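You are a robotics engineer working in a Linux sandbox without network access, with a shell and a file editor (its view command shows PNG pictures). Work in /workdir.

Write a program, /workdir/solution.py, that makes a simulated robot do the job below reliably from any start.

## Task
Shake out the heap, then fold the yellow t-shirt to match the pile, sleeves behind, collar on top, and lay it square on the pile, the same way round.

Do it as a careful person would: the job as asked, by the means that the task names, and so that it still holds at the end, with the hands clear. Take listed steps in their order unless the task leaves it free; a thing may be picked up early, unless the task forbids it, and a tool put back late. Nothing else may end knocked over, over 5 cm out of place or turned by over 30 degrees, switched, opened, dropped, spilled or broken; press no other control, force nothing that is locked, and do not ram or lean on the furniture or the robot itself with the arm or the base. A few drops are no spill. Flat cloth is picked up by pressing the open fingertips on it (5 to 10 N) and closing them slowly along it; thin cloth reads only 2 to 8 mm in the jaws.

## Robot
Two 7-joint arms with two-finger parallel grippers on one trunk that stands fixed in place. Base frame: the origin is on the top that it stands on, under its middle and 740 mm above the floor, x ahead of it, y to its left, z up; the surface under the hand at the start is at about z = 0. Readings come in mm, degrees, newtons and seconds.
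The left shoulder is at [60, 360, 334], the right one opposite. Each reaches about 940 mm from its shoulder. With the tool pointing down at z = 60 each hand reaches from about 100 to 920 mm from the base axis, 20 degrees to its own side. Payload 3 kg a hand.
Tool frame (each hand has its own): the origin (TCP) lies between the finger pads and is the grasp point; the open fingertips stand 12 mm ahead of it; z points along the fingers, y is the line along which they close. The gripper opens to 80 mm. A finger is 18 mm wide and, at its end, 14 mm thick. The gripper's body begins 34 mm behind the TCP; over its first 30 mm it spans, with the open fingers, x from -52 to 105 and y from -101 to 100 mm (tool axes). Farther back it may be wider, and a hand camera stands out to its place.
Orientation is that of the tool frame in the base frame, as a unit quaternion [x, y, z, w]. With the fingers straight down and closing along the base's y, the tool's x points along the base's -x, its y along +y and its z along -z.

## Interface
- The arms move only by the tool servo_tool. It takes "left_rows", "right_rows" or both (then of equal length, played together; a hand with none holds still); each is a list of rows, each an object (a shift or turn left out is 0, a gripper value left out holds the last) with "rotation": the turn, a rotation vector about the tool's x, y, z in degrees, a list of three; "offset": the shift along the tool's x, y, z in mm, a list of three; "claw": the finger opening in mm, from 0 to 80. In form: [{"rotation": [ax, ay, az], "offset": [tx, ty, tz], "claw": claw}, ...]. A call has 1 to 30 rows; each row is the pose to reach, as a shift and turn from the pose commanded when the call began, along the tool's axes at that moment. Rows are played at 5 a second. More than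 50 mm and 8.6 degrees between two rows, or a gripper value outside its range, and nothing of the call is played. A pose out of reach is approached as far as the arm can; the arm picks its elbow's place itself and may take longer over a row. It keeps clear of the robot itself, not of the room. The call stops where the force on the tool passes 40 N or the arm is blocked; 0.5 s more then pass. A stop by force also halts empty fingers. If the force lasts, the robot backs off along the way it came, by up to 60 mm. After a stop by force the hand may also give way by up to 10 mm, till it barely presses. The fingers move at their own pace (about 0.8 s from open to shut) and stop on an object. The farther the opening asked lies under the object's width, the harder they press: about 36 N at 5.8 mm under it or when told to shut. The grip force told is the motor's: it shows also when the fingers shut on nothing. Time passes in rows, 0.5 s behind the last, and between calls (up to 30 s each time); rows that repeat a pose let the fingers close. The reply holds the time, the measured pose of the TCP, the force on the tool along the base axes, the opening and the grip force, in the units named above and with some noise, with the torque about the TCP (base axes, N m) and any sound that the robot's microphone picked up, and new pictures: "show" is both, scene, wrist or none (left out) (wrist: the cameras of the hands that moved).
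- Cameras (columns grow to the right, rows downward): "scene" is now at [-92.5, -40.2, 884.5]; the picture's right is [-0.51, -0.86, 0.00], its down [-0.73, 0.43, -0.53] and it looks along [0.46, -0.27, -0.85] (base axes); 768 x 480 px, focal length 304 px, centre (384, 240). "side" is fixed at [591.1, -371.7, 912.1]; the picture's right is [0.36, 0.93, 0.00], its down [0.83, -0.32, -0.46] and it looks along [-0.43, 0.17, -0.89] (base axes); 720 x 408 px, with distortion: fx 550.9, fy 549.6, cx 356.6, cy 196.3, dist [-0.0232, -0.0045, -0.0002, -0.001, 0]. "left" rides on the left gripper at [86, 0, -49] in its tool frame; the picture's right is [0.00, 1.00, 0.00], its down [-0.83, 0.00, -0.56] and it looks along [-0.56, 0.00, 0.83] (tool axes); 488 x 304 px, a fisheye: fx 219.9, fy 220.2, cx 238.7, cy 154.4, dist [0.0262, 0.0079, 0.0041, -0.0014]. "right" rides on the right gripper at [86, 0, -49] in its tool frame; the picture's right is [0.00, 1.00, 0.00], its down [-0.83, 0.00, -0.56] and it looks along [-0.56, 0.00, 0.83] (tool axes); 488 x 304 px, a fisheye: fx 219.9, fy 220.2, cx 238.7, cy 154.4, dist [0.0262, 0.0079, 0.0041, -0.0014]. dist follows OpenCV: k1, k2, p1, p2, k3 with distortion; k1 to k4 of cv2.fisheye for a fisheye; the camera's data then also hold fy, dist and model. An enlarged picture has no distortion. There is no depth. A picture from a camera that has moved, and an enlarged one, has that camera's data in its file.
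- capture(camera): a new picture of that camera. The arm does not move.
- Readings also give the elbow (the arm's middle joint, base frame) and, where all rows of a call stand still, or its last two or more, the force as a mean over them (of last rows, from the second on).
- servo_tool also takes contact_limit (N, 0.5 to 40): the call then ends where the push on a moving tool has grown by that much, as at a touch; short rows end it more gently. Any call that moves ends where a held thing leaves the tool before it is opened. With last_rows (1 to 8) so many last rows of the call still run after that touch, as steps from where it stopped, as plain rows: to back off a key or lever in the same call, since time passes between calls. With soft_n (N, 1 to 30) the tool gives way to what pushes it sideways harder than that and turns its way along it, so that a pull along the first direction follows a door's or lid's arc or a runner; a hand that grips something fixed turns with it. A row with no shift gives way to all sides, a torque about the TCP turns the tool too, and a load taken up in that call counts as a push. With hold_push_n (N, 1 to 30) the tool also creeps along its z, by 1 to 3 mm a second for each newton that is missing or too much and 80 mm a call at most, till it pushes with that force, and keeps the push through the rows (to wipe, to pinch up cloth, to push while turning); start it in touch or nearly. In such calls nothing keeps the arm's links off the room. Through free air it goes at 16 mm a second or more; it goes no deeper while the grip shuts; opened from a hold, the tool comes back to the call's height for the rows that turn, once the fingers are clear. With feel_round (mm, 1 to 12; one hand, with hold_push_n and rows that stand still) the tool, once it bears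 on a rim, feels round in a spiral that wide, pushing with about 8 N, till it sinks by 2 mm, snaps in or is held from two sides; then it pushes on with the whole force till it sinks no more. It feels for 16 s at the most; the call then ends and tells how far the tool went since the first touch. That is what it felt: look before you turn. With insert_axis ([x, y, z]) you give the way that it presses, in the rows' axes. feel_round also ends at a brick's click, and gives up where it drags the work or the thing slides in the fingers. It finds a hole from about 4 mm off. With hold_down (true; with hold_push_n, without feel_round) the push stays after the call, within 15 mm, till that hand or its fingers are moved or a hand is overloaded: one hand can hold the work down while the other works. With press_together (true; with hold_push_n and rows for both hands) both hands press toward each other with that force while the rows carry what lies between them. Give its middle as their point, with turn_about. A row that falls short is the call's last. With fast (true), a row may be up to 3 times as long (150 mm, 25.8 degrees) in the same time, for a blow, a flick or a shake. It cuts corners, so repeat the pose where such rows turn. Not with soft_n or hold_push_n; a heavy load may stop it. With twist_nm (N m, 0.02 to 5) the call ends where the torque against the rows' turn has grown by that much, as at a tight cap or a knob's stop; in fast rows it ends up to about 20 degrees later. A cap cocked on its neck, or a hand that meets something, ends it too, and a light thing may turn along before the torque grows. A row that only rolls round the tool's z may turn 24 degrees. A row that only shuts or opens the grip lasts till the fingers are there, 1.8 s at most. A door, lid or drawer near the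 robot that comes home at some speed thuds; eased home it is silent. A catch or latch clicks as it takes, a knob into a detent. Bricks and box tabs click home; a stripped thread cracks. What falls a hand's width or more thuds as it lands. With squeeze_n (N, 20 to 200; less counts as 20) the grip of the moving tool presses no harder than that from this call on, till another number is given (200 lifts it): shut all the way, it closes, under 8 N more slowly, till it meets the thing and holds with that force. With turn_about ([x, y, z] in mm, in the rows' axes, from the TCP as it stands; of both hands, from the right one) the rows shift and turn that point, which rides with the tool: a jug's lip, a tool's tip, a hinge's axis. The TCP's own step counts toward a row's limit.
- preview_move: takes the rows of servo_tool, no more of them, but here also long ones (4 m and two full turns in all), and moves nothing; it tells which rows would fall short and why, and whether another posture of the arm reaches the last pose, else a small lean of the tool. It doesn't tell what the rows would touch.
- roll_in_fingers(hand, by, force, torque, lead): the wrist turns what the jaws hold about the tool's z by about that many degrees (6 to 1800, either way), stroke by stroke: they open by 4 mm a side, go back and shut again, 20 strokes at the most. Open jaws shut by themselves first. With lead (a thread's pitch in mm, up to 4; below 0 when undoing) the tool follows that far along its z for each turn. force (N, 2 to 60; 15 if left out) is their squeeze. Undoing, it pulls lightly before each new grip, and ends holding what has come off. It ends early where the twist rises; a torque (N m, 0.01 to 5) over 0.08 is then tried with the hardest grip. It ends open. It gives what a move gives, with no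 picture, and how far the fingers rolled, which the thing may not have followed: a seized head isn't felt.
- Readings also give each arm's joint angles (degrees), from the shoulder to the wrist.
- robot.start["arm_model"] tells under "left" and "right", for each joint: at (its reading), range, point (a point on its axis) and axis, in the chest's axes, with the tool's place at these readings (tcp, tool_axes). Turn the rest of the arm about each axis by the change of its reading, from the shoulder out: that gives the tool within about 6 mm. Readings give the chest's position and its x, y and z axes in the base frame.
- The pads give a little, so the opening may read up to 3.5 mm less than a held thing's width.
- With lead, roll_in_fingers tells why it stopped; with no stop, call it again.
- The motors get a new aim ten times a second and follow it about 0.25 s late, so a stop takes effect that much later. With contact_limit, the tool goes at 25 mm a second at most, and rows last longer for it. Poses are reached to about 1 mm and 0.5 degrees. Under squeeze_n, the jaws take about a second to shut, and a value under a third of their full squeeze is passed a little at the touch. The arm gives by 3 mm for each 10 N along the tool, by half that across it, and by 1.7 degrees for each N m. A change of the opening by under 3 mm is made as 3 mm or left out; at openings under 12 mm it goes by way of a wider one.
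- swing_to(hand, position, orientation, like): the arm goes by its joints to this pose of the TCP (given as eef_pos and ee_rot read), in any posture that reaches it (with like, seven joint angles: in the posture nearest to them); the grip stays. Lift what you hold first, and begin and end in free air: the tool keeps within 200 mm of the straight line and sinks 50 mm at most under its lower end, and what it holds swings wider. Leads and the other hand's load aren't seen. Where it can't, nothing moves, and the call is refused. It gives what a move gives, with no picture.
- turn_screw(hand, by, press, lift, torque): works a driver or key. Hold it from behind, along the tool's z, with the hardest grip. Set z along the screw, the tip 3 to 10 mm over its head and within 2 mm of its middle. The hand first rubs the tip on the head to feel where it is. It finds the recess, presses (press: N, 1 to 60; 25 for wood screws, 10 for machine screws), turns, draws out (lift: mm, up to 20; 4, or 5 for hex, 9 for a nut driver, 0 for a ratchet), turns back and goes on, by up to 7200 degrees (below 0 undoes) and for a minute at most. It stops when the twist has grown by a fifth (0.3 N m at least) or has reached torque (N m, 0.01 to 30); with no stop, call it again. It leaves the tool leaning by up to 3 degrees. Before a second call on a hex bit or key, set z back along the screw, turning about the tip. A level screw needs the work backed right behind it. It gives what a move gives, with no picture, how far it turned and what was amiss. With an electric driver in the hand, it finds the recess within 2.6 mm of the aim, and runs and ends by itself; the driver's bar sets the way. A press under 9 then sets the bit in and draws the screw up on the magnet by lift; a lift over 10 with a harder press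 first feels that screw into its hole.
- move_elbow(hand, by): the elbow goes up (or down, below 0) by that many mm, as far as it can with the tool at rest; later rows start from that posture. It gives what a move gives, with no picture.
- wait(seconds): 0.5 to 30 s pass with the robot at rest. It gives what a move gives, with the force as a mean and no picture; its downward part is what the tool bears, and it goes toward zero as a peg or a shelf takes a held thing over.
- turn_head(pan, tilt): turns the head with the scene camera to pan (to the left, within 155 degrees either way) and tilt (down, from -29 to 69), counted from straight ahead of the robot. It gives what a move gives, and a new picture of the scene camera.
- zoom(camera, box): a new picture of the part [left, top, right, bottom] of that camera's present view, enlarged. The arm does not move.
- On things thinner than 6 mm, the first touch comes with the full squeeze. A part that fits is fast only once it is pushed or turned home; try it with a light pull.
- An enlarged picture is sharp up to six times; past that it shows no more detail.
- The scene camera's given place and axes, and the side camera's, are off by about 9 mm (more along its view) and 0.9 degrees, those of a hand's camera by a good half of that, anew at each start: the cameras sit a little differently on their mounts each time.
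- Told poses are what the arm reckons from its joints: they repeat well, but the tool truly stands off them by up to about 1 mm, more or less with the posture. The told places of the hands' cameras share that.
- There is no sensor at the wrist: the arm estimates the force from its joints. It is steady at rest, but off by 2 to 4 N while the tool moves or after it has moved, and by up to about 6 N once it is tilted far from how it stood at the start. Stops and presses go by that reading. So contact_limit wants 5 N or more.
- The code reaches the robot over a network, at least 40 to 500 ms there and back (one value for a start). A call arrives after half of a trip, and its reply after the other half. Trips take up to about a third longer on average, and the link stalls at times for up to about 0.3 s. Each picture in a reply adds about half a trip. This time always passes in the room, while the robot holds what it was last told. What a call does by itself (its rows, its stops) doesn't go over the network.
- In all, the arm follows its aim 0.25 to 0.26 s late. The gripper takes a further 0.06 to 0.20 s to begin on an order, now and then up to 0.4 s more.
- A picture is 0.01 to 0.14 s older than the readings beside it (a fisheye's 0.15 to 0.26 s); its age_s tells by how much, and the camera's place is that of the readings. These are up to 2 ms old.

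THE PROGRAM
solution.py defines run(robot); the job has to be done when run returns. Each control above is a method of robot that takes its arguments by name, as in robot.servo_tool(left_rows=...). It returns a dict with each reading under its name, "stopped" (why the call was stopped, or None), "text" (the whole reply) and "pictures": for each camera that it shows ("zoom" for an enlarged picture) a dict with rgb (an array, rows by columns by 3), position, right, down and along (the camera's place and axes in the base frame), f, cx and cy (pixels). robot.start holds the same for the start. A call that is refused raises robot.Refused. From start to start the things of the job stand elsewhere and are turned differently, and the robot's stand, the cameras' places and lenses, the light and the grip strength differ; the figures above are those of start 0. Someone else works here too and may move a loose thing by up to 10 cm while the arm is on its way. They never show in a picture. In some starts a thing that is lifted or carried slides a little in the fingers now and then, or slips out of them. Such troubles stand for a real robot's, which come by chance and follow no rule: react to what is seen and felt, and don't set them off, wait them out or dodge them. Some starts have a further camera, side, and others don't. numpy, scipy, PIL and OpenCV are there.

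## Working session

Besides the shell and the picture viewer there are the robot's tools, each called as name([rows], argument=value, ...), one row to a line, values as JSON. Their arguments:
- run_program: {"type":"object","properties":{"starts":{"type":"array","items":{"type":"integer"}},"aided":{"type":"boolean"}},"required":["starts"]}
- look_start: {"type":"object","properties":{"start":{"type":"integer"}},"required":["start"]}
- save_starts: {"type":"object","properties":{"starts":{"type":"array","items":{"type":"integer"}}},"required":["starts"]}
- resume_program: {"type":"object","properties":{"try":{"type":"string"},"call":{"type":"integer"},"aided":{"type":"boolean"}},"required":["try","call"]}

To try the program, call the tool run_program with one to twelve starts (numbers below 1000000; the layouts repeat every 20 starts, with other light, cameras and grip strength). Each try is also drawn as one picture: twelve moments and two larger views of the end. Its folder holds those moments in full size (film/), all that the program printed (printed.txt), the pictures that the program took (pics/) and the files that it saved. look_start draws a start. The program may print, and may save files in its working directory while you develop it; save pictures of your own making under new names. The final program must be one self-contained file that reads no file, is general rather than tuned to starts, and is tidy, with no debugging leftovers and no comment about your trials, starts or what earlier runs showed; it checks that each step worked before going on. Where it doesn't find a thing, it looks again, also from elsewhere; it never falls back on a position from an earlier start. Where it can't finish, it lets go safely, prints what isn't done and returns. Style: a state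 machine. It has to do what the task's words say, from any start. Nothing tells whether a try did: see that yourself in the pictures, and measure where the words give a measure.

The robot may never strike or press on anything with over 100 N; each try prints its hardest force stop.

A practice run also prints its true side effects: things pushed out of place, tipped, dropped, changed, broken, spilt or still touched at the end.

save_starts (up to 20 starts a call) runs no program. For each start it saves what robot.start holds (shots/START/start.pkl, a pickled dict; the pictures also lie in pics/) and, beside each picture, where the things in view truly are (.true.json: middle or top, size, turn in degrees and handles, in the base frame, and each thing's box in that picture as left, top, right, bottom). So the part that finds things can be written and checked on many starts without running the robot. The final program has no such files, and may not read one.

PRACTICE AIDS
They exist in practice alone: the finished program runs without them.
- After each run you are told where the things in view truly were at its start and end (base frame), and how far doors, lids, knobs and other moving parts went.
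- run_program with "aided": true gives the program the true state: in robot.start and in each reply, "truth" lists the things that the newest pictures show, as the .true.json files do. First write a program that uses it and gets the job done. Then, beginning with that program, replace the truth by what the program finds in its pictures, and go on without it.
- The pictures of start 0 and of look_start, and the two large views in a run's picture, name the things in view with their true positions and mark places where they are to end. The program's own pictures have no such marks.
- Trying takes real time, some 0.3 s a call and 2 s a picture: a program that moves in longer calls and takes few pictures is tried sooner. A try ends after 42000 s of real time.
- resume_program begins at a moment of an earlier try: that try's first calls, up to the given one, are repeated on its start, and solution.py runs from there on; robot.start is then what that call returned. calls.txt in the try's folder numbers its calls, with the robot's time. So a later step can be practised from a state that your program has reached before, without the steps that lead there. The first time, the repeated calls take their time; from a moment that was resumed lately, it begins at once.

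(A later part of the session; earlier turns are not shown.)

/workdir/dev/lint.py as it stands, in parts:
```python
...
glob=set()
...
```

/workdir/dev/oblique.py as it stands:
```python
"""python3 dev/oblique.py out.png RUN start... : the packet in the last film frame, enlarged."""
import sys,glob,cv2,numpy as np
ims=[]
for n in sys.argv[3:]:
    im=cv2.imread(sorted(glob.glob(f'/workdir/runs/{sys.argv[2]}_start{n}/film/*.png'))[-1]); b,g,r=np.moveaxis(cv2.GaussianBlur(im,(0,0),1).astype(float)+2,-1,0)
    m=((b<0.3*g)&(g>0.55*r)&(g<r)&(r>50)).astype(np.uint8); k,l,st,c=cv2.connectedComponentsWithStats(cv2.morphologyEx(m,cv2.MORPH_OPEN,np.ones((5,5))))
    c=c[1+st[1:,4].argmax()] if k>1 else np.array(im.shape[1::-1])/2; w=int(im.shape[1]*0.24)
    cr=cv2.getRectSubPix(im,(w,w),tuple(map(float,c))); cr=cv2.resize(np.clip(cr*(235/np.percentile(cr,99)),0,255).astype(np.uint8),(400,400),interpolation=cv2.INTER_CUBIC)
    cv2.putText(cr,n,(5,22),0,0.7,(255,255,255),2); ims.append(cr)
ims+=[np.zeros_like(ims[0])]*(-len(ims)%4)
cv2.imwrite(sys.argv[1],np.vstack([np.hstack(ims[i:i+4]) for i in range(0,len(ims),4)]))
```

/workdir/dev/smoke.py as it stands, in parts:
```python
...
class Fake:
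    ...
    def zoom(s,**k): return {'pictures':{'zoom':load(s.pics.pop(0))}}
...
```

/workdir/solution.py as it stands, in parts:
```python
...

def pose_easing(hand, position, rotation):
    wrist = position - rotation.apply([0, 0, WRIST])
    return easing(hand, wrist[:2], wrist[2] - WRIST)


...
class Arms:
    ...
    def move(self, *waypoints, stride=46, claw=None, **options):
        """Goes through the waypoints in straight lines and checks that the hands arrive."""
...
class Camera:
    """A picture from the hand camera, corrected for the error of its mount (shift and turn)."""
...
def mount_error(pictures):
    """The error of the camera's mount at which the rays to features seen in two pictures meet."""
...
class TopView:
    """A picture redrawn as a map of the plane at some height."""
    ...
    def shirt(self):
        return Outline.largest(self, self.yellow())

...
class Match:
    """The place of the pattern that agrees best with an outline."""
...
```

run_program(starts=[112,113,114,115,116,117,118,119,120,121,122,123])

```text
start 112: the program ran to its end; ended at 268 s after 123 calls; force stops 0; side effects: none; picture: runs/028_start112/film.png
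truly, at the start (base frame, mm): yellow t-shirt middle [373.0, -325.0, 35.0], its own corners (two of the hem, then the upper outer ends) [[417.0, -332.0, 1.0], [367.0, -352.0, 2.0], [257.0, -334.0, 1.0], [413.0, -267.0, 1.0]], the middle of its top edge [343.0, -324.0, 56.0], 18% lying open; folded teal t-shirt middle [444.0, 58.0, 39.0], turned 79.0 degrees; folded red t-shirt middle [434.0, 60.0, 18.0], turned 76.0 degrees; clothes board middle [438.0, 55.0, 4.0], turned 77.0 degrees
truly, at the end (base frame, mm): yellow t-shirt middle [450.0, 59.0, 64.0], its own corners (two of the hem, then the upper outer ends) [[338.0, 13.0, 61.0], [378.0, 118.0, 63.0], [377.0, 40.0, 62.0], [409.0, 77.0, 57.0]], the middle of its top edge [338.0, 79.0, 51.0], 28% lying open; folded teal t-shirt middle [444.0, 58.0, 39.0], turned 79.0 degrees; folded red t-shirt middle [434.0, 60.0, 18.0], turned 76.0 degrees; clothes board middle [438.0, 55.0, 4.0], turned 77.0 degrees
Done. Holds taken: point, ends, side, fold line, middle

start 113: the program ran to its end; ended at 1549 s after 612 calls; force stops 2, the hardest at 51 N; side effects: none; picture: runs/028_start113/film.png
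truly, at the start (base frame, mm): yellow t-shirt middle [347.0, -325.0, 35.0], its own corners (two of the hem, then the upper outer ends) [[303.0, -318.0, 1.0], [353.0, -298.0, 2.0], [463.0, -316.0, 1.0], [307.0, -383.0, 1.0]], the middle of its top edge [377.0, -326.0, 56.0], 18% lying open; folded teal t-shirt middle [423.0, 80.0, 39.0], turned 79.0 degrees; folded red t-shirt middle [413.0, 82.0, 18.0], turned 77.0 degrees; clothes board middle [417.0, 76.0, 4.0], turned 78.0 degrees
truly, at the end (base frame, mm): yellow t-shirt middle [342.0, -314.0, 6.0], its own corners (two of the hem, then the upper outer ends) [[565.0, -430.0, 2.0], [518.0, -134.0, 2.0], [231.0, -89.0, 9.0], [261.0, -562.0, 11.0]], the middle of its top edge [326.0, -328.0, 6.0], 72% lying open; folded red t-shirt middle [413.0, 82.0, 18.0], turned 77.0 degrees; folded teal t-shirt middle [423.0, 80.0, 39.0], turned 79.0 degrees; clothes board middle [417.0, 76.0, 4.0], turned 78.0 degrees
turn_over: the cloth is not in the fingers
spread: the cloth is not in the fingers
Not done: the shirt is not folded. Holds taken: point, point, point, ends, point, ends, sleeves, diagonal, point, ends, point, ends, point, ends, point, ends, point, ends, point, ends, sleeves, diagonal, point, ends, diagonal, side, side, side, point, ends, point, ends, point, point, ends, point, ends, point, ends, sleeves

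start 114: the program ran to its end; ended at 294 s after 122 calls; force stops 1, the hardest at 55 N; side effects: none; picture: runs/028_start114/film.png
truly, at the start (base frame, mm): yellow t-shirt middle [373.0, -325.0, 35.0], its own corners (two of the hem, then the upper outer ends) [[417.0, -332.0, 1.0], [367.0, -352.0, 2.0], [257.0, -334.0, 1.0], [413.0, -267.0, 1.0]], the middle of its top edge [343.0, -324.0, 56.0], 18% lying open; folded teal t-shirt middle [432.0, 44.0, 39.0], turned 103.0 degrees; folded red t-shirt middle [421.0, 32.0, 18.0], turned 100.0 degrees; clothes board middle [427.0, 39.0, 4.0], turned 102.0 degrees
truly, at the end (base frame, mm): yellow t-shirt middle [441.0, 41.0, 64.0], its own corners (two of the hem, then the upper outer ends) [[355.0, -21.0, 60.0], [344.0, 65.0, 57.0], [404.0, -20.0, 74.0], [400.0, 65.0, 57.0]], the middle of its top edge [335.0, 6.0, 57.0], 27% lying open; folded teal t-shirt middle [432.0, 44.0, 39.0], turned 103.0 degrees; folded red t-shirt middle [421.0, 32.0, 18.0], turned 100.0 degrees; clothes board middle [427.0, 39.0, 4.0], turned 102.0 degrees
Done. Holds taken: point, ends, side, fold line, middle

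start 115: the program ran to its end; ended at 593 s after 257 calls; force stops 1, the hardest at 53 N; side effects: none; picture: runs/028_start115/film.png
truly, at the start (base frame, mm): yellow t-shirt middle [351.0, -322.0, 32.0], its own corners (two of the hem, then the upper outer ends) [[355.0, -401.0, 1.0], [347.0, -329.0, 1.0], [449.0, -273.0, 1.0], [274.0, -377.0, 1.0]], the middle of its top edge [373.0, -238.0, 5.0], 21% lying open; folded teal t-shirt middle [436.0, 98.0, 39.0], turned 96.0 degrees; folded red t-shirt middle [425.0, 89.0, 18.0], turned 94.0 degrees; clothes board middle [432.0, 93.0, 4.0], turned 95.0 degrees
truly, at the end (base frame, mm): yellow t-shirt middle [448.0, 95.0, 64.0], its own corners (two of the hem, then the upper outer ends) [[365.0, 58.0, 68.0], [346.0, 117.0, 54.0], [408.0, 38.0, 74.0], [401.0, 100.0, 55.0]], the middle of its top edge [333.0, 89.0, 52.0], 27% lying open; folded teal t-shirt middle [436.0, 98.0, 39.0], turned 96.0 degrees; folded red t-shirt middle [424.0, 89.0, 18.0], turned 94.0 degrees; clothes board middle [432.0, 93.0, 4.0], turned 95.0 degrees
Done. Holds taken: point, ends, diagonal, side, fold line, middle, point, ends, side, side, fold line, middle

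start 116: the program ran to its end; ended at 1490 s after 532 calls; force stops 1, the hardest at 52 N; side effects: none; picture: runs/028_start116/film.png
truly, at the start (base frame, mm): yellow t-shirt middle [373.0, -325.0, 35.0], its own corners (two of the hem, then the upper outer ends) [[417.0, -332.0, 1.0], [367.0, -352.0, 2.0], [257.0, -334.0, 1.0], [413.0, -267.0, 1.0]], the middle of its top edge [343.0, -324.0, 56.0], 18% lying open; folded teal t-shirt middle [366.0, 169.0, 39.0], turned 110.0 degrees; folded red t-shirt middle [357.0, 159.0, 18.0], turned 107.0 degrees; clothes board middle [363.0, 163.0, 4.0], turned 108.0 degrees
truly, at the end (base frame, mm): yellow t-shirt middle [374.0, 167.0, 62.0], its own corners (two of the hem, then the upper outer ends) [[290.0, 100.0, 58.0], [271.0, 164.0, 56.0], [335.0, 99.0, 65.0], [333.0, 146.0, 61.0]], the middle of its top edge [268.0, 123.0, 56.0], 27% lying open; folded teal t-shirt middle [366.0, 169.0, 39.0], turned 109.0 degrees; folded red t-shirt middle [357.0, 159.0, 18.0], turned 107.0 degrees; clothes board middle [363.0, 163.0, 4.0], turned 108.0 degrees
spread: the cloth is not in the fingers
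spread: the cloth is not in the fingers
Done. Holds taken: point, ends, side, fold line, middle, point, ends, diagonal, point, point, ends, point, ends, diagonal, side, side, side, point, point, ends, point, ends, point, point, ends, point, ends, diagonal, side, fold line, middle

start 117: the program ran to its end; ended at 516 s after 210 calls; force stops 0; side effects: none; picture: runs/028_start117/film.png
truly, at the start (base frame, mm): yellow t-shirt middle [351.0, -322.0, 32.0], its own corners (two of the hem, then the upper outer ends) [[355.0, -401.0, 1.0], [347.0, -329.0, 1.0], [449.0, -273.0, 1.0], [274.0, -377.0, 1.0]], the middle of its top edge [373.0, -238.0, 5.0], 21% lying open; folded teal t-shirt middle [405.0, 60.0, 39.0], turned 88.0 degrees; folded red t-shirt middle [395.0, 59.0, 18.0], turned 85.0 degrees; clothes board middle [399.0, 55.0, 4.0], turned 86.0 degrees
truly, at the end (base frame, mm): yellow t-shirt middle [409.0, 54.0, 65.0], its own corners (two of the hem, then the upper outer ends) [[317.0, 16.0, 66.0], [320.0, 91.0, 60.0], [353.0, 11.0, 79.0], [357.0, 32.0, 59.0]], the middle of its top edge [295.0, 56.0, 53.0], 27% lying open; folded teal t-shirt middle [405.0, 60.0, 39.0], turned 88.0 degrees; folded red t-shirt middle [395.0, 59.0, 18.0], turned 85.0 degrees; clothes board middle [399.0, 55.0, 4.0], turned 86.0 degrees
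Done. Holds taken: point, sleeves, point, point, ends, diagonal, side, side, side, fold line, middle

start 118: the program ran to its end; ended at 1348 s after 504 calls; force stops 0; side effects: none; picture: runs/028_start118/film.png
truly, at the start (base frame, mm): yellow t-shirt middle [373.0, -325.0, 35.0], its own corners (two of the hem, then the upper outer ends) [[417.0, -332.0, 1.0], [367.0, -352.0, 2.0], [257.0, -335.0, 1.0], [413.0, -267.0, 1.0]], the middle of its top edge [343.0, -325.0, 56.0], 18% lying open; folded teal t-shirt middle [416.0, 126.0, 39.0], turned 106.0 degrees; folded red t-shirt middle [406.0, 115.0, 18.0], turned 104.0 degrees; clothes board middle [412.0, 120.0, 4.0], turned 105.0 degrees
truly, at the end (base frame, mm): yellow t-shirt middle [419.0, 120.0, 66.0], its own corners (two of the hem, then the upper outer ends) [[353.0, 52.0, 64.0], [328.0, 143.0, 55.0], [376.0, 50.0, 75.0], [374.0, 133.0, 63.0]], the middle of its top edge [313.0, 73.0, 49.0], 27% lying open; folded teal t-shirt middle [416.0, 127.0, 39.0], turned 106.0 degrees; folded red t-shirt middle [406.0, 115.0, 18.0], turned 104.0 degrees; clothes board middle [412.0, 121.0, 4.0], turned 105.0 degrees
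spread: the cloth is not in the fingers
Not done: the folded shirt does not show its collar in the middle on top. Holds taken: point, ends, side, side, point, ends, point, point, ends, side, side, side, side, point, ends, side, side, side, side, fold line, middle, point, ends, point, ends, side, fold line, middle

start 119: the program ran to its end; ended at 272 s after 122 calls; force stops 0; side effects: none; picture: runs/028_start119/film.png
truly, at the start (base frame, mm): yellow t-shirt middle [373.0, -325.0, 35.0], its own corners (two of the hem, then the upper outer ends) [[417.0, -332.0, 1.0], [367.0, -352.0, 2.0], [257.0, -335.0, 1.0], [413.0, -267.0, 1.0]], the middle of its top edge [343.0, -325.0, 56.0], 18% lying open; folded teal t-shirt middle [420.0, 82.0, 39.0], turned 83.0 degrees; folded red t-shirt middle [410.0, 86.0, 18.0], turned 81.0 degrees; clothes board middle [414.0, 78.0, 4.0], turned 82.0 degrees
truly, at the end (base frame, mm): yellow t-shirt middle [424.0, 79.0, 64.0], its own corners (two of the hem, then the upper outer ends) [[333.0, 42.0, 66.0], [328.0, 117.0, 58.0], [361.0, 41.0, 76.0], [390.0, 83.0, 54.0]], the middle of its top edge [309.0, 101.0, 51.0], 27% lying open; folded teal t-shirt middle [420.0, 82.0, 39.0], turned 83.0 degrees; folded red t-shirt middle [410.0, 86.0, 18.0], turned 81.0 degrees; clothes board middle [414.0, 78.0, 4.0], turned 82.0 degrees
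Done. Holds taken: point, ends, side, fold line, middle

start 120: the program ran to its end; ended at 286 s after 139 calls; force stops 0; side effects: none; picture: runs/028_start120/film.png
truly, at the start (base frame, mm): yellow t-shirt middle [351.0, -322.0, 32.0], its own corners (two of the hem, then the upper outer ends) [[355.0, -401.0, 1.0], [347.0, -329.0, 1.0], [449.0, -273.0, 1.0], [274.0, -377.0, 1.0]], the middle of its top edge [373.0, -238.0, 5.0], 21% lying open; folded teal t-shirt middle [420.0, 117.0, 39.0], turned 103.0 degrees; folded red t-shirt middle [409.0, 105.0, 18.0], turned 100.0 degrees; clothes board middle [416.0, 112.0, 4.0], turned 102.0 degrees
truly, at the end (base frame, mm): yellow t-shirt middle [429.0, 117.0, 63.0], its own corners (two of the hem, then the upper outer ends) [[350.0, 53.0, 64.0], [309.0, 152.0, 55.0], [401.0, 66.0, 79.0], [376.0, 133.0, 55.0]], the middle of its top edge [313.0, 93.0, 53.0], 28% lying open; folded teal t-shirt middle [420.0, 117.0, 39.0], turned 103.0 degrees; folded red t-shirt middle [409.0, 105.0, 18.0], turned 100.0 degrees; clothes board middle [416.0, 112.0, 4.0], turned 102.0 degrees
Done. Holds taken: point, ends, diagonal, side, fold line, middle

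start 121: the program ran to its end; ended at 1790 s after 698 calls; force stops 1, the hardest at 46 N; side effects: none; picture: runs/028_start121/film.png
truly, at the start (base frame, mm): yellow t-shirt middle [373.0, -325.0, 35.0], its own corners (two of the hem, then the upper outer ends) [[417.0, -332.0, 1.0], [367.0, -352.0, 2.0], [257.0, -335.0, 1.0], [413.0, -267.0, 1.0]], the middle of its top edge [343.0, -325.0, 56.0], 18% lying open; folded teal t-shirt middle [393.0, 162.0, 39.0], turned 91.0 degrees; folded red t-shirt middle [383.0, 158.0, 18.0], turned 88.0 degrees; clothes board middle [388.0, 157.0, 4.0], turned 90.0 degrees
truly, at the end (base frame, mm): yellow t-shirt middle [397.0, 154.0, 66.0], its own corners (two of the hem, then the upper outer ends) [[321.0, 93.0, 57.0], [330.0, 197.0, 58.0], [334.0, 100.0, 76.0], [358.0, 152.0, 54.0]], the middle of its top edge [275.0, 139.0, 45.0], 27% lying open; folded teal t-shirt middle [395.0, 164.0, 39.0], turned 90.0 degrees; folded red t-shirt middle [383.0, 159.0, 18.0], turned 88.0 degrees; clothes board middle [388.0, 158.0, 4.0], turned 90.0 degrees
spread: the cloth is not in the fingers
Done. Holds taken: point, ends, side, fold line, middle, point, ends, point, ends, side, fold line, middle, point, ends, point, ends, point, ends, diagonal, side, point, ends, side, diagonal, point, ends, side, side, side, side, side, point, ends, side, side, side, side, fold line, middle

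start 122: the program ran to its end; ended at 299 s after 139 calls; force stops 1, the hardest at 47 N; side effects: none; picture: runs/028_start122/film.png
truly, at the start (base frame, mm): yellow t-shirt middle [351.0, -322.0, 32.0], its own corners (two of the hem, then the upper outer ends) [[355.0, -401.0, 1.0], [347.0, -329.0, 1.0], [449.0, -273.0, 1.0], [274.0, -377.0, 1.0]], the middle of its top edge [373.0, -238.0, 5.0], 21% lying open; folded teal t-shirt middle [369.0, 38.0, 39.0], turned 76.0 degrees; folded red t-shirt middle [359.0, 38.0, 18.0], turned 73.0 degrees; clothes board middle [363.0, 34.0, 4.0], turned 75.0 degrees
truly, at the end (base frame, mm): yellow t-shirt middle [378.0, 31.0, 62.0], its own corners (two of the hem, then the upper outer ends) [[274.0, 36.0, 62.0], [287.0, 104.0, 59.0], [330.0, -20.0, 67.0], [337.0, 55.0, 54.0]], the middle of its top edge [264.0, 47.0, 55.0], 27% lying open; folded teal t-shirt middle [370.0, 39.0, 39.0], turned 77.0 degrees; folded red t-shirt middle [360.0, 40.0, 18.0], turned 75.0 degrees; clothes board middle [363.0, 34.0, 4.0], turned 75.0 degrees
Done. Holds taken: point, ends, diagonal, side, fold line, middle

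start 123: the program ran to its end; ended at 1049 s after 439 calls; force stops 2, the hardest at 56 N; side effects: none; picture: runs/028_start123/film.png
truly, at the start (base frame, mm): yellow t-shirt middle [369.0, -328.0, 32.0], its own corners (two of the hem, then the upper outer ends) [[365.0, -249.0, 1.0], [373.0, -321.0, 1.0], [271.0, -377.0, 1.0], [446.0, -273.0, 1.0]], the middle of its top edge [347.0, -412.0, 5.0], 20% lying open; folded teal t-shirt middle [422.0, 75.0, 39.0], turned 68.0 degrees; folded red t-shirt middle [413.0, 71.0, 18.0], turned 65.0 degrees; clothes board middle [415.0, 73.0, 4.0], turned 66.0 degrees
truly, at the end (base frame, mm): yellow t-shirt middle [429.0, 72.0, 64.0], its own corners (two of the hem, then the upper outer ends) [[315.0, 70.0, 59.0], [376.0, 173.0, 51.0], [380.0, 48.0, 70.0], [369.0, 94.0, 63.0]], the middle of its top edge [332.0, 123.0, 62.0], 27% lying open; folded teal t-shirt middle [422.0, 75.0, 39.0], turned 68.0 degrees; folded red t-shirt middle [413.0, 71.0, 18.0], turned 65.0 degrees; clothes board middle [415.0, 73.0, 4.0], turned 66.0 degrees
drag_out: stopped in row 15 (right hand): the held thing left the tool; the commanded pose is now the measured one
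drag_out: the cloth is not in the fingers
Done. Holds taken: point, ends, point, ends, diagonal, side, point, ends, point, point, ends, point, point, ends, point, ends, point, ends, point, ends, sleeves, diagonal, point, ends, fold line, middle
```

```bash
cd /workdir; cmp solution.py dev/final_028.py && echo same
python3 dev/judge.py /tmp/j.png 028 112:444,58,79 114:432,44,103 115:436,98,96 116:366,169,109 117:405,60,88 118:416,127,106 119:420,82,83 120:420,117,103 121:395,164,90 122:370,39,77 123:422,75,68; python3 dev/oblique.py /tmp/o.png 028 $(seq 112 123)
```

```text
same
112 size 228 x 195 beyond pile (collar,far,right,left) [ 0 -1 -7 13] collar off pile middle 5 skew -3.3 fill 0.87
114 size 223 x 186 beyond pile (collar,far,right,left) [-3 -2  3 -5] collar off pile middle -14 skew 2.3 fill 0.90
115 size 222 x 186 beyond pile (collar,far,right,left) [-6 -1 -1 -2] collar off pile middle 3 skew -0.9 fill 0.91
116 size 225 x 180 beyond pile (collar,far,right,left) [ 0 -4 -4 -5] collar off pile middle -12 skew -0.4 fill 0.90
117 size 226 x 176 beyond pile (collar,far,right,left) [ 3 -7 -5 -8] collar off pile middle -7 skew 0.2 fill 0.93
118 size 227 x 182 beyond pile (collar,far,right,left) [ 5 -7  2 -9] collar off pile middle -28 skew 1.8 fill 0.91
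119 size 224 x 196 beyond pile (collar,far,right,left) [ 4 -9  3  4] collar off pile middle 6 skew -0.8 fill 0.87
120 size 224 x 194 beyond pile (collar,far,right,left) [-1 -4  1  4] collar off pile middle 1 skew 1.1 fill 0.89
121 size 228 x 177 beyond pile (collar,far,right,left) [  8  -9  -1 -11] collar off pile middle -15 skew 0.3 fill 0.90
122 size 225 x 185 beyond pile (collar,far,right,left) [-1 -3  5 -9] collar off pile middle -16 skew 1.1 fill 0.90
123 size 221 x 191 beyond pile (collar,far,right,left) [ 0 -8 -3  5] collar off pile middle 9 skew 0.4 fill 0.90
```

View /tmp/j.png

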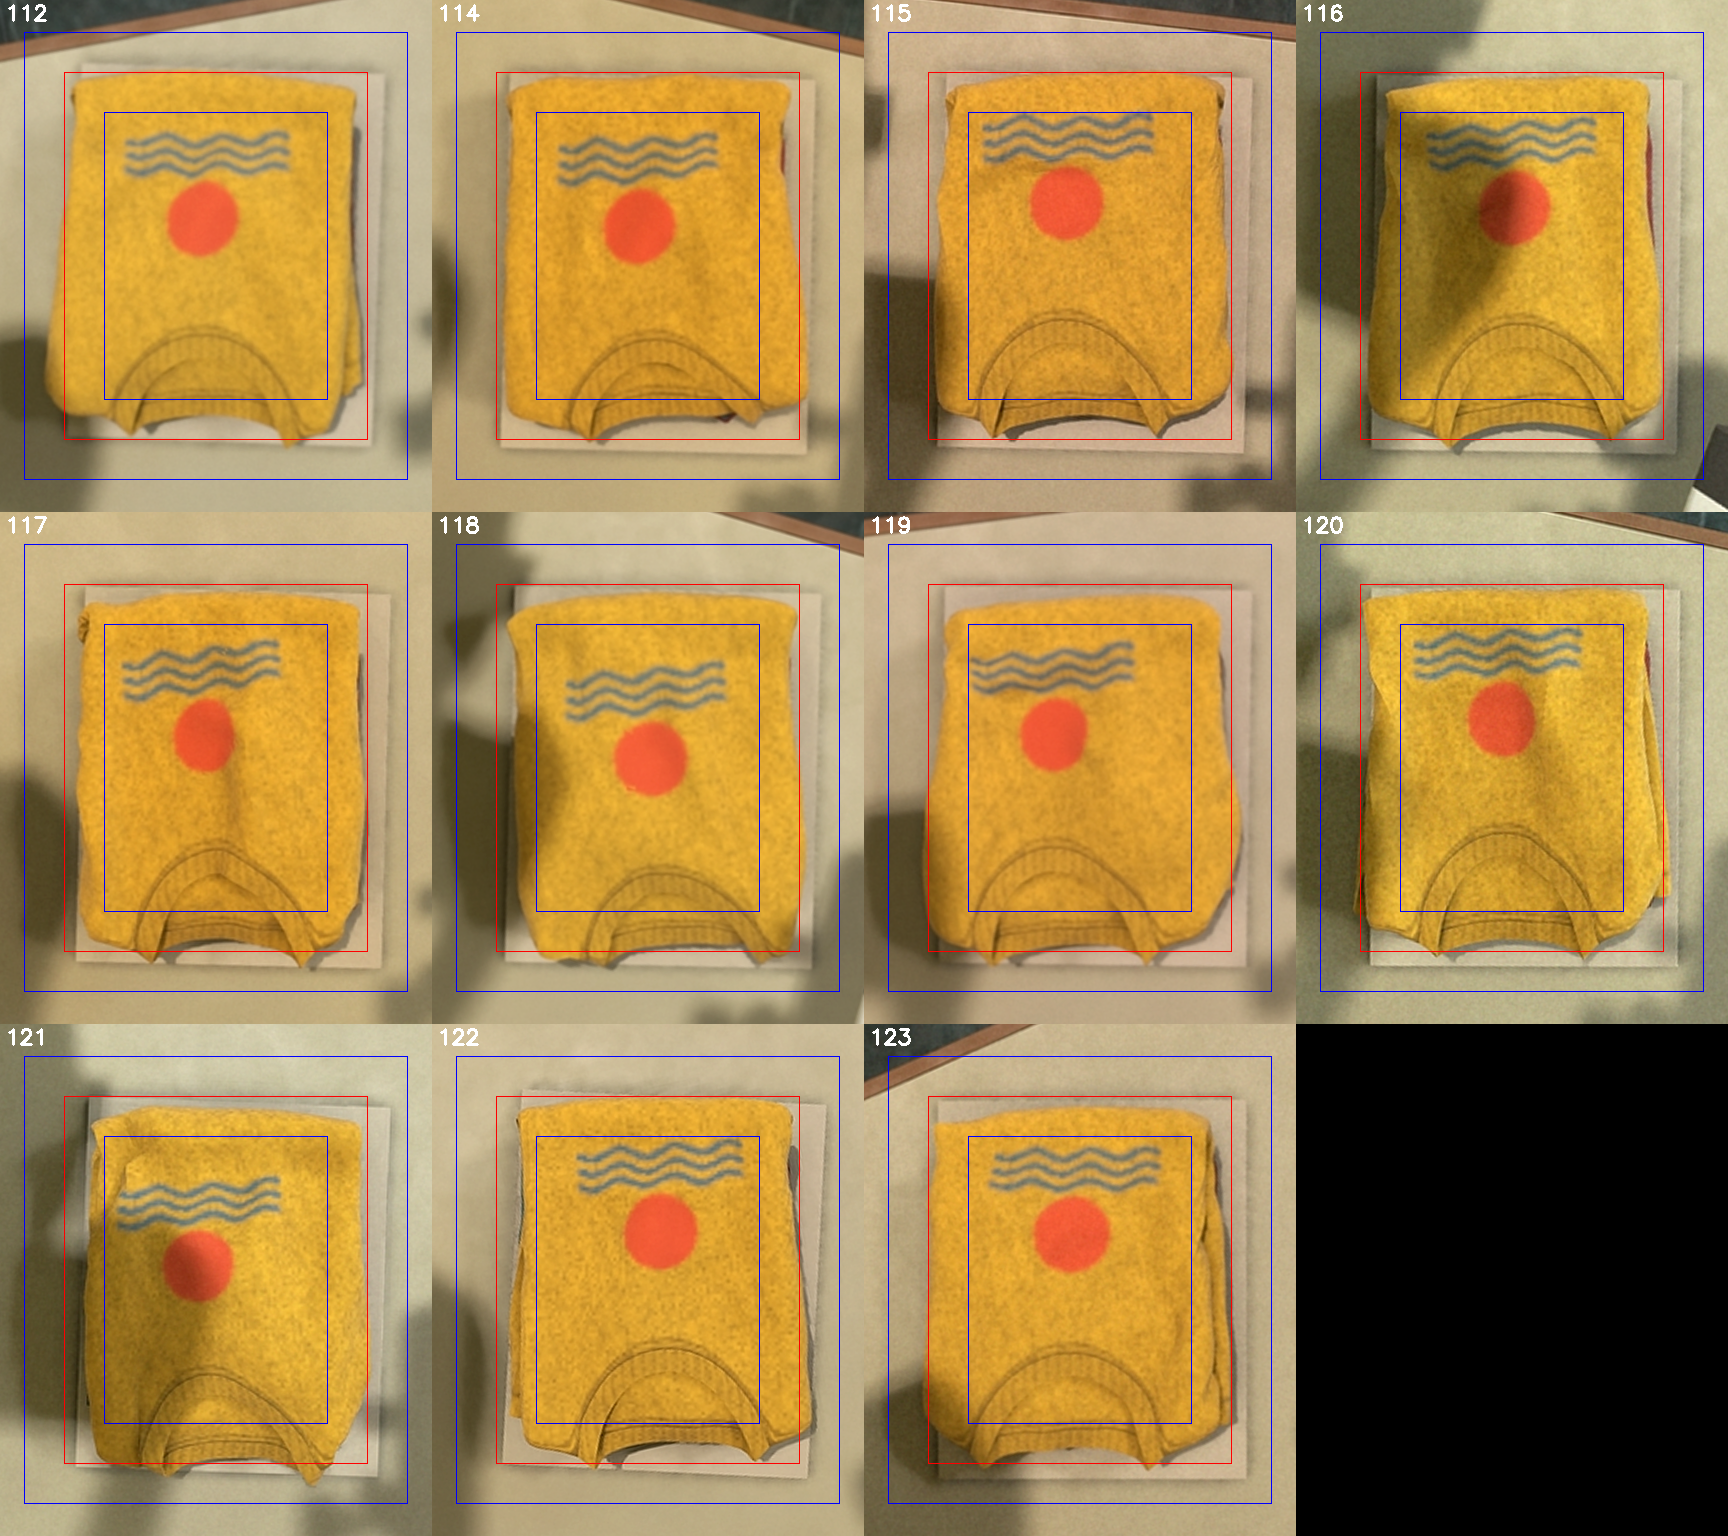

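```bash
cd /workdir; cat > dev/seq.py <<'EOF'
"""python3 dev/seq.py out.png RUN start : the shirt as seen before each move."""
import sys,glob,json,numpy as np,cv2
sys.path.insert(0,'/workdir')
import solution as S
def load(p):
    d=json.load(open(p)); d['rgb']=cv2.imread(p.replace('.json','.png'))[:,:,::-1].copy(); return d
z=sorted(glob.glob(f'/workdir/runs/{sys.argv[2]}_start{sys.argv[3]}/pics/*zoom.json'),key=lambda p:int(p.split('/')[-1].split('_')[0])); err=S.mount_error([load(p) for p in z[:5]]); ims=[]
for p in z[8:]:
    d=load(p)
    if abs(d['position'][2]-649)>5: continue
    v=S.TopView(S.Camera(d,err),5); o=v.shirt(); im=np.clip(v.rgb*(230/np.percentile(v.rgb,99)),0,255).astype(np.uint8)[20:400,30:500]
    im=cv2.resize(im,None,fx=.42,fy=.42,interpolation=cv2.INTER_AREA); cv2.putText(im,'%d: %d'%(len(ims),S.Match(o).score if o else 0),(3,14),0,.45,(255,255,255),1); ims.append(im)
ims+=[np.zeros_like(ims[0])]*(-len(ims)%9)
cv2.imwrite(sys.argv[1],np.vstack([np.hstack(ims[i:i+9]) for i in range(0,len(ims),9)])[:,:,::-1])
EOF
python3 dev/seq.py /tmp/s.png 028 113
```

```text
(no output)
```

View /tmp/s.png

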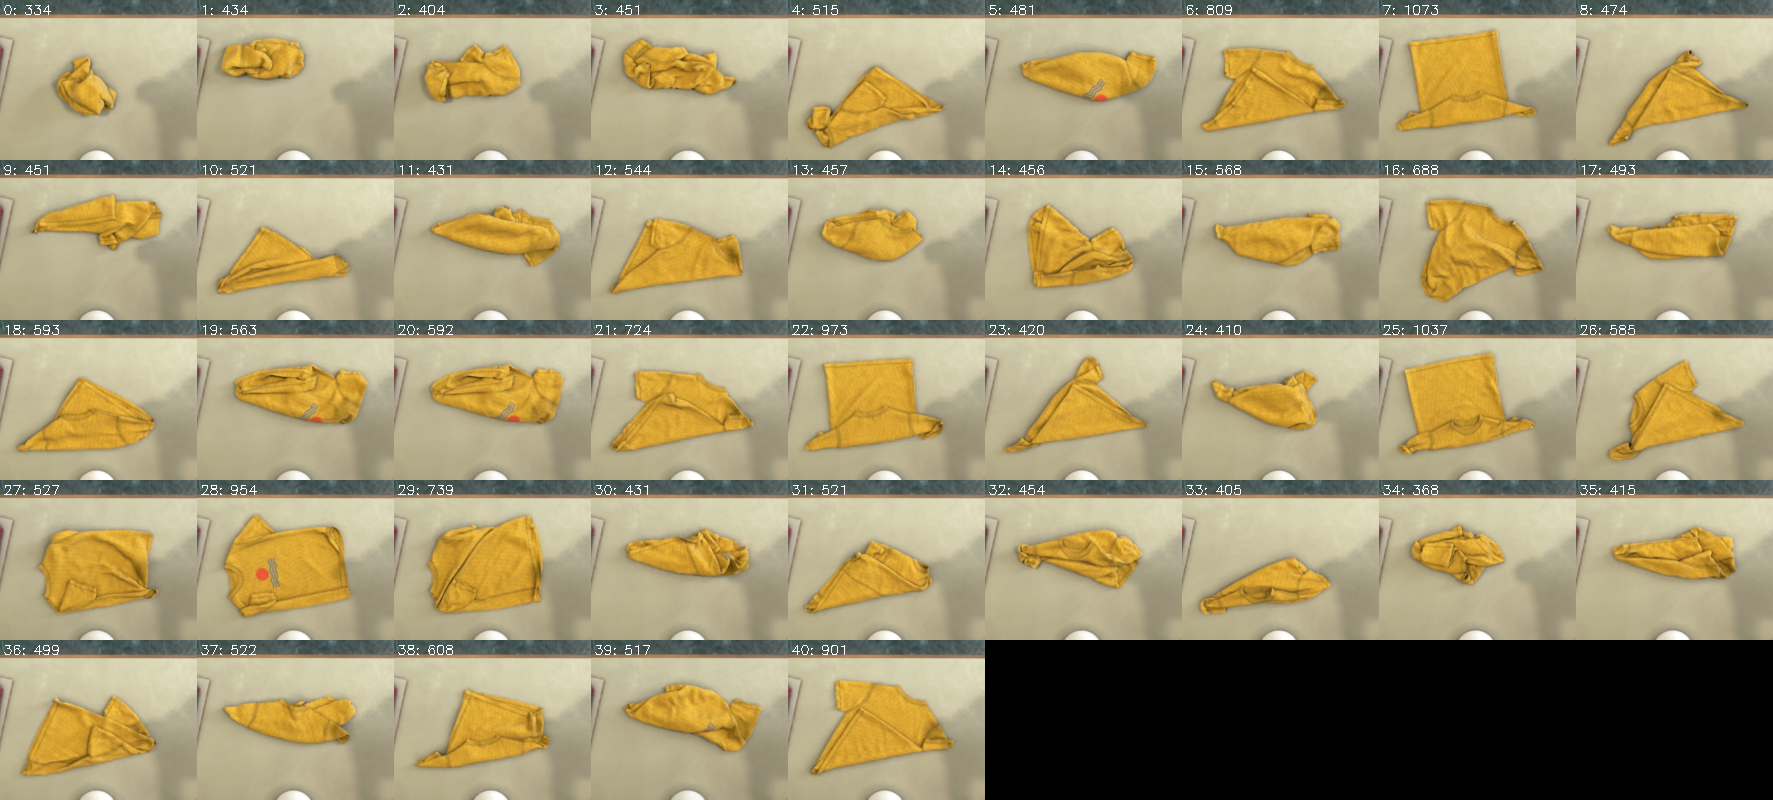

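View /tmp/o.png

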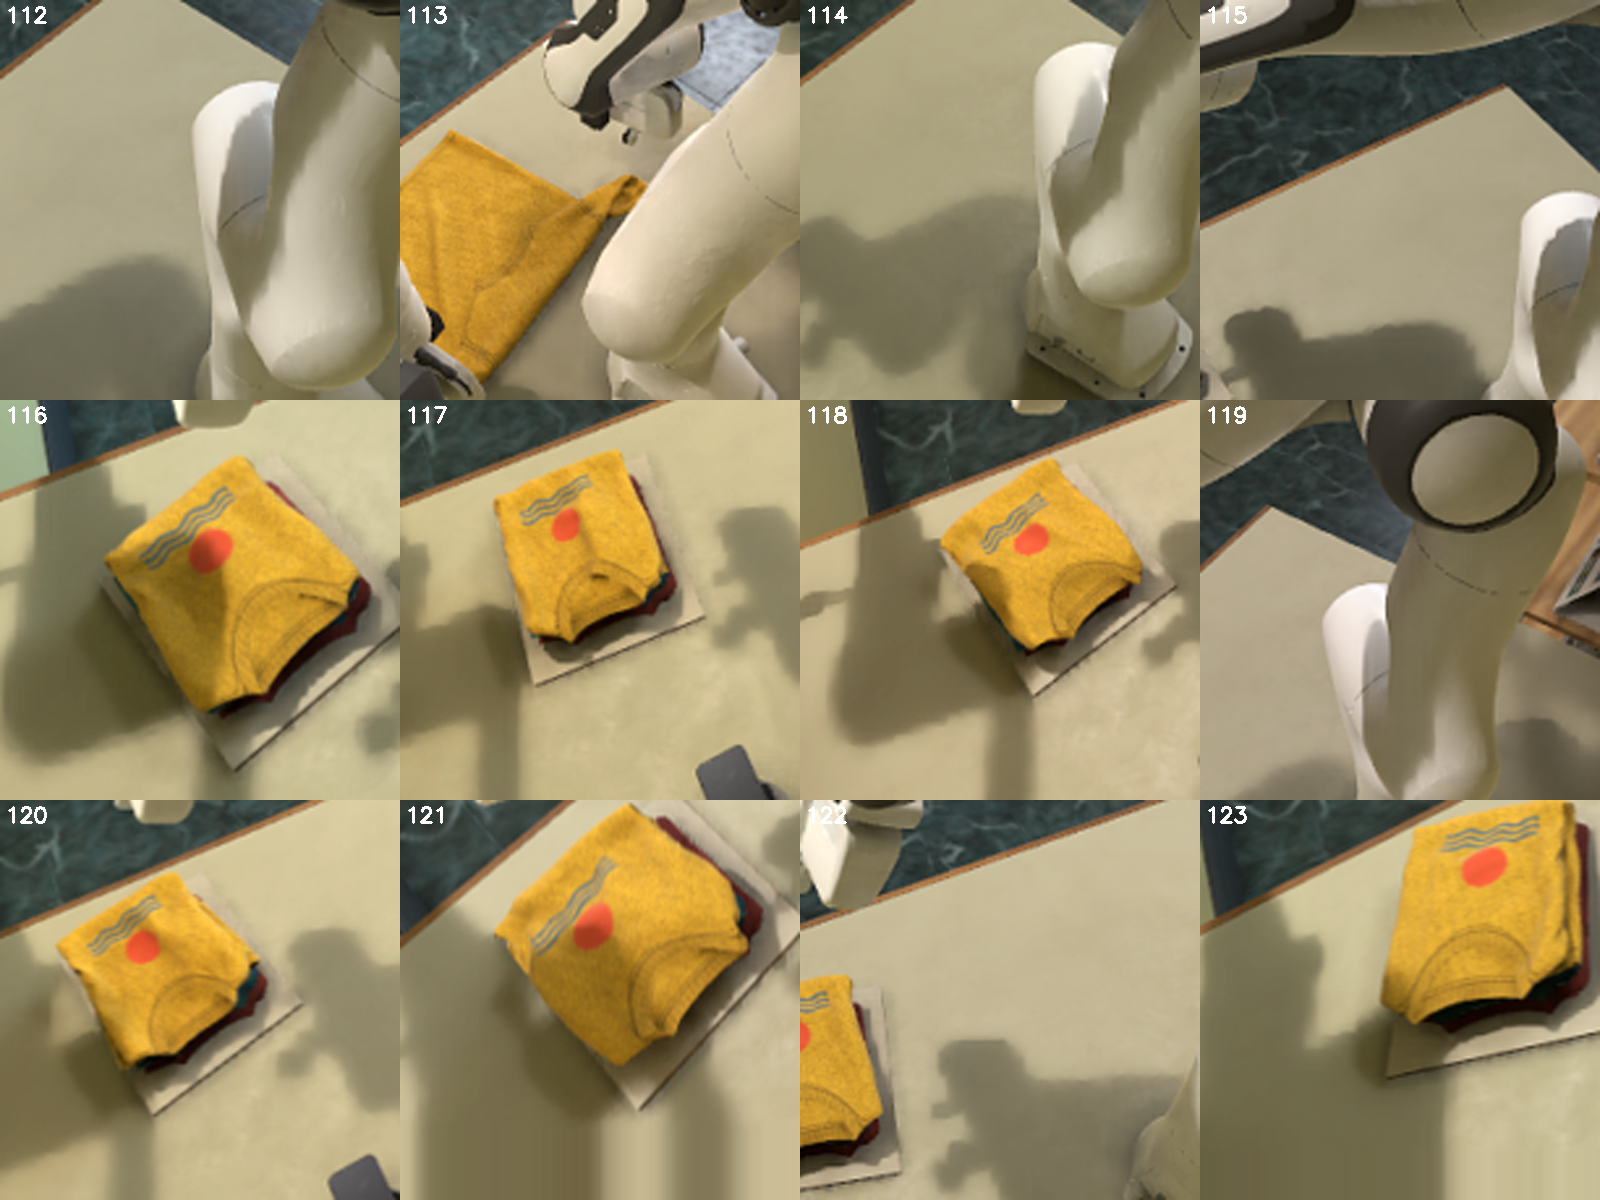

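```bash
cd /workdir; python3 - <<'EOF'
import cv2,glob,numpy as np
ims=[]
for n in (112,114,115,119,122):
    im=cv2.imread(sorted(glob.glob(f'runs/028_start{n}/film/*.png'))[-1]); h,w=im.shape[:2]
    im=cv2.resize(im[int(h*.3):,:int(w*.55)],(528,420),interpolation=cv2.INTER_CUBIC); im=np.clip(im*(235/np.percentile(im,99)),0,255).astype(np.uint8)
    cv2.putText(im,str(n),(5,22),0,.7,(255,255,255),2); ims.append(im)
ims.append(np.zeros_like(ims[0])); cv2.imwrite('/tmp/o.png',np.vstack([np.hstack(ims[:3]),np.hstack(ims[3:])]))
EOF
cmp solution.py runs/028_start112/solution.py && echo "solution.py is the tested version"; python3 dev/lint.py; grep -n -i -E "debug|DEV|truth|open\(|start [0-9]" solution.py; cat runs/028_start*/printed.txt | grep -v -E "^(Done|Not done)" | cut -c1-75 | sort | uniq -c
```

```text
solution.py is the tested version
unused globals {'run'}
unused attrs set()
unused methods set()
985 lines; long: []
      1 drag_out: stopped in row 15 (right hand): the held thing left the tool; the
      1 drag_out: the cloth is not in the fingers
      5 spread: the cloth is not in the fingers
      1 turn_over: the cloth is not in the fingers
```

View /tmp/o.png

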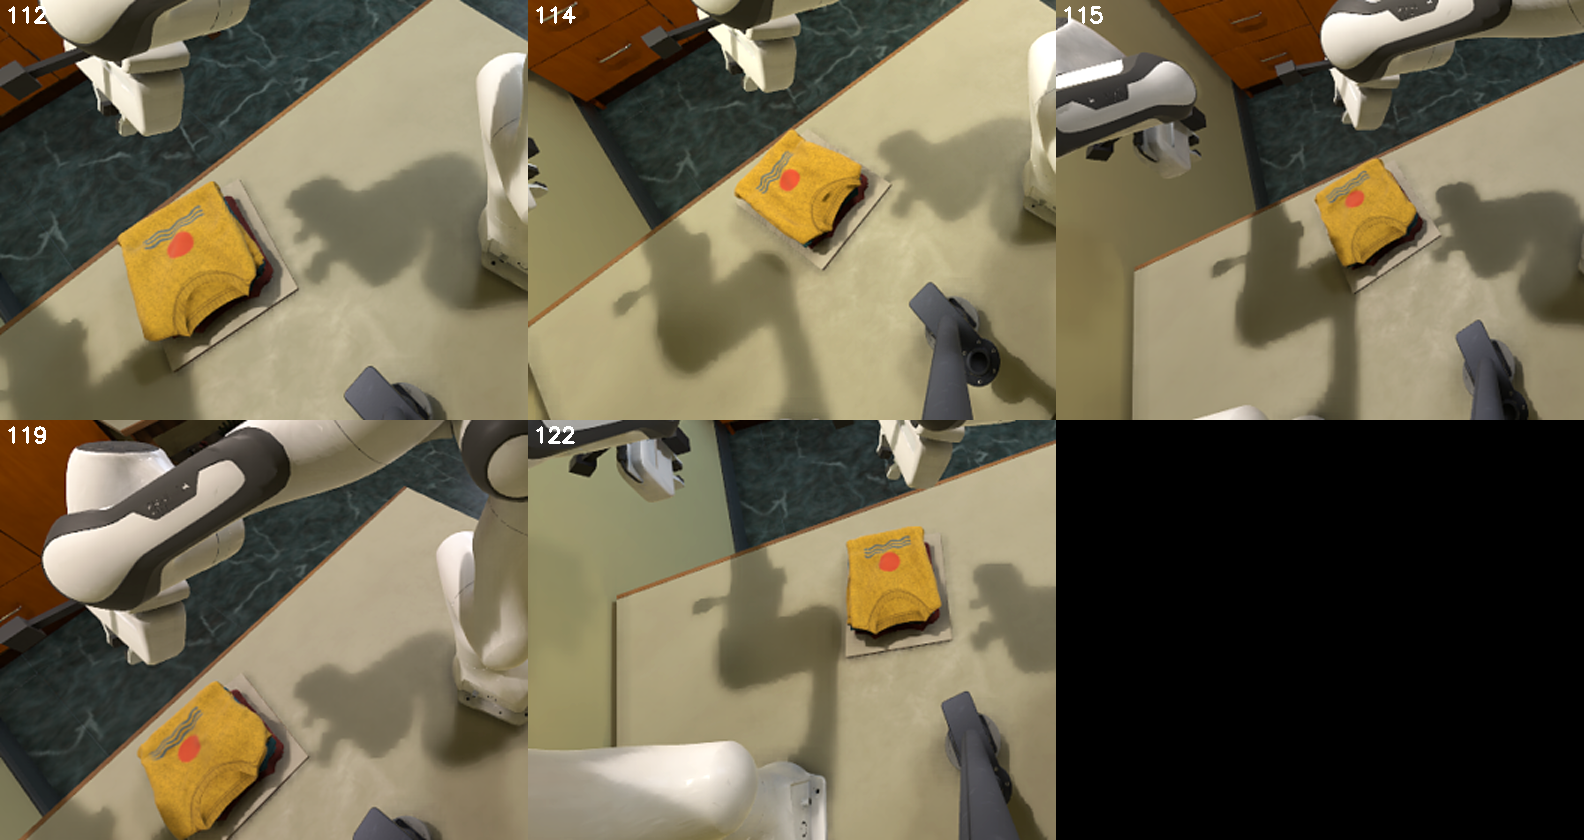

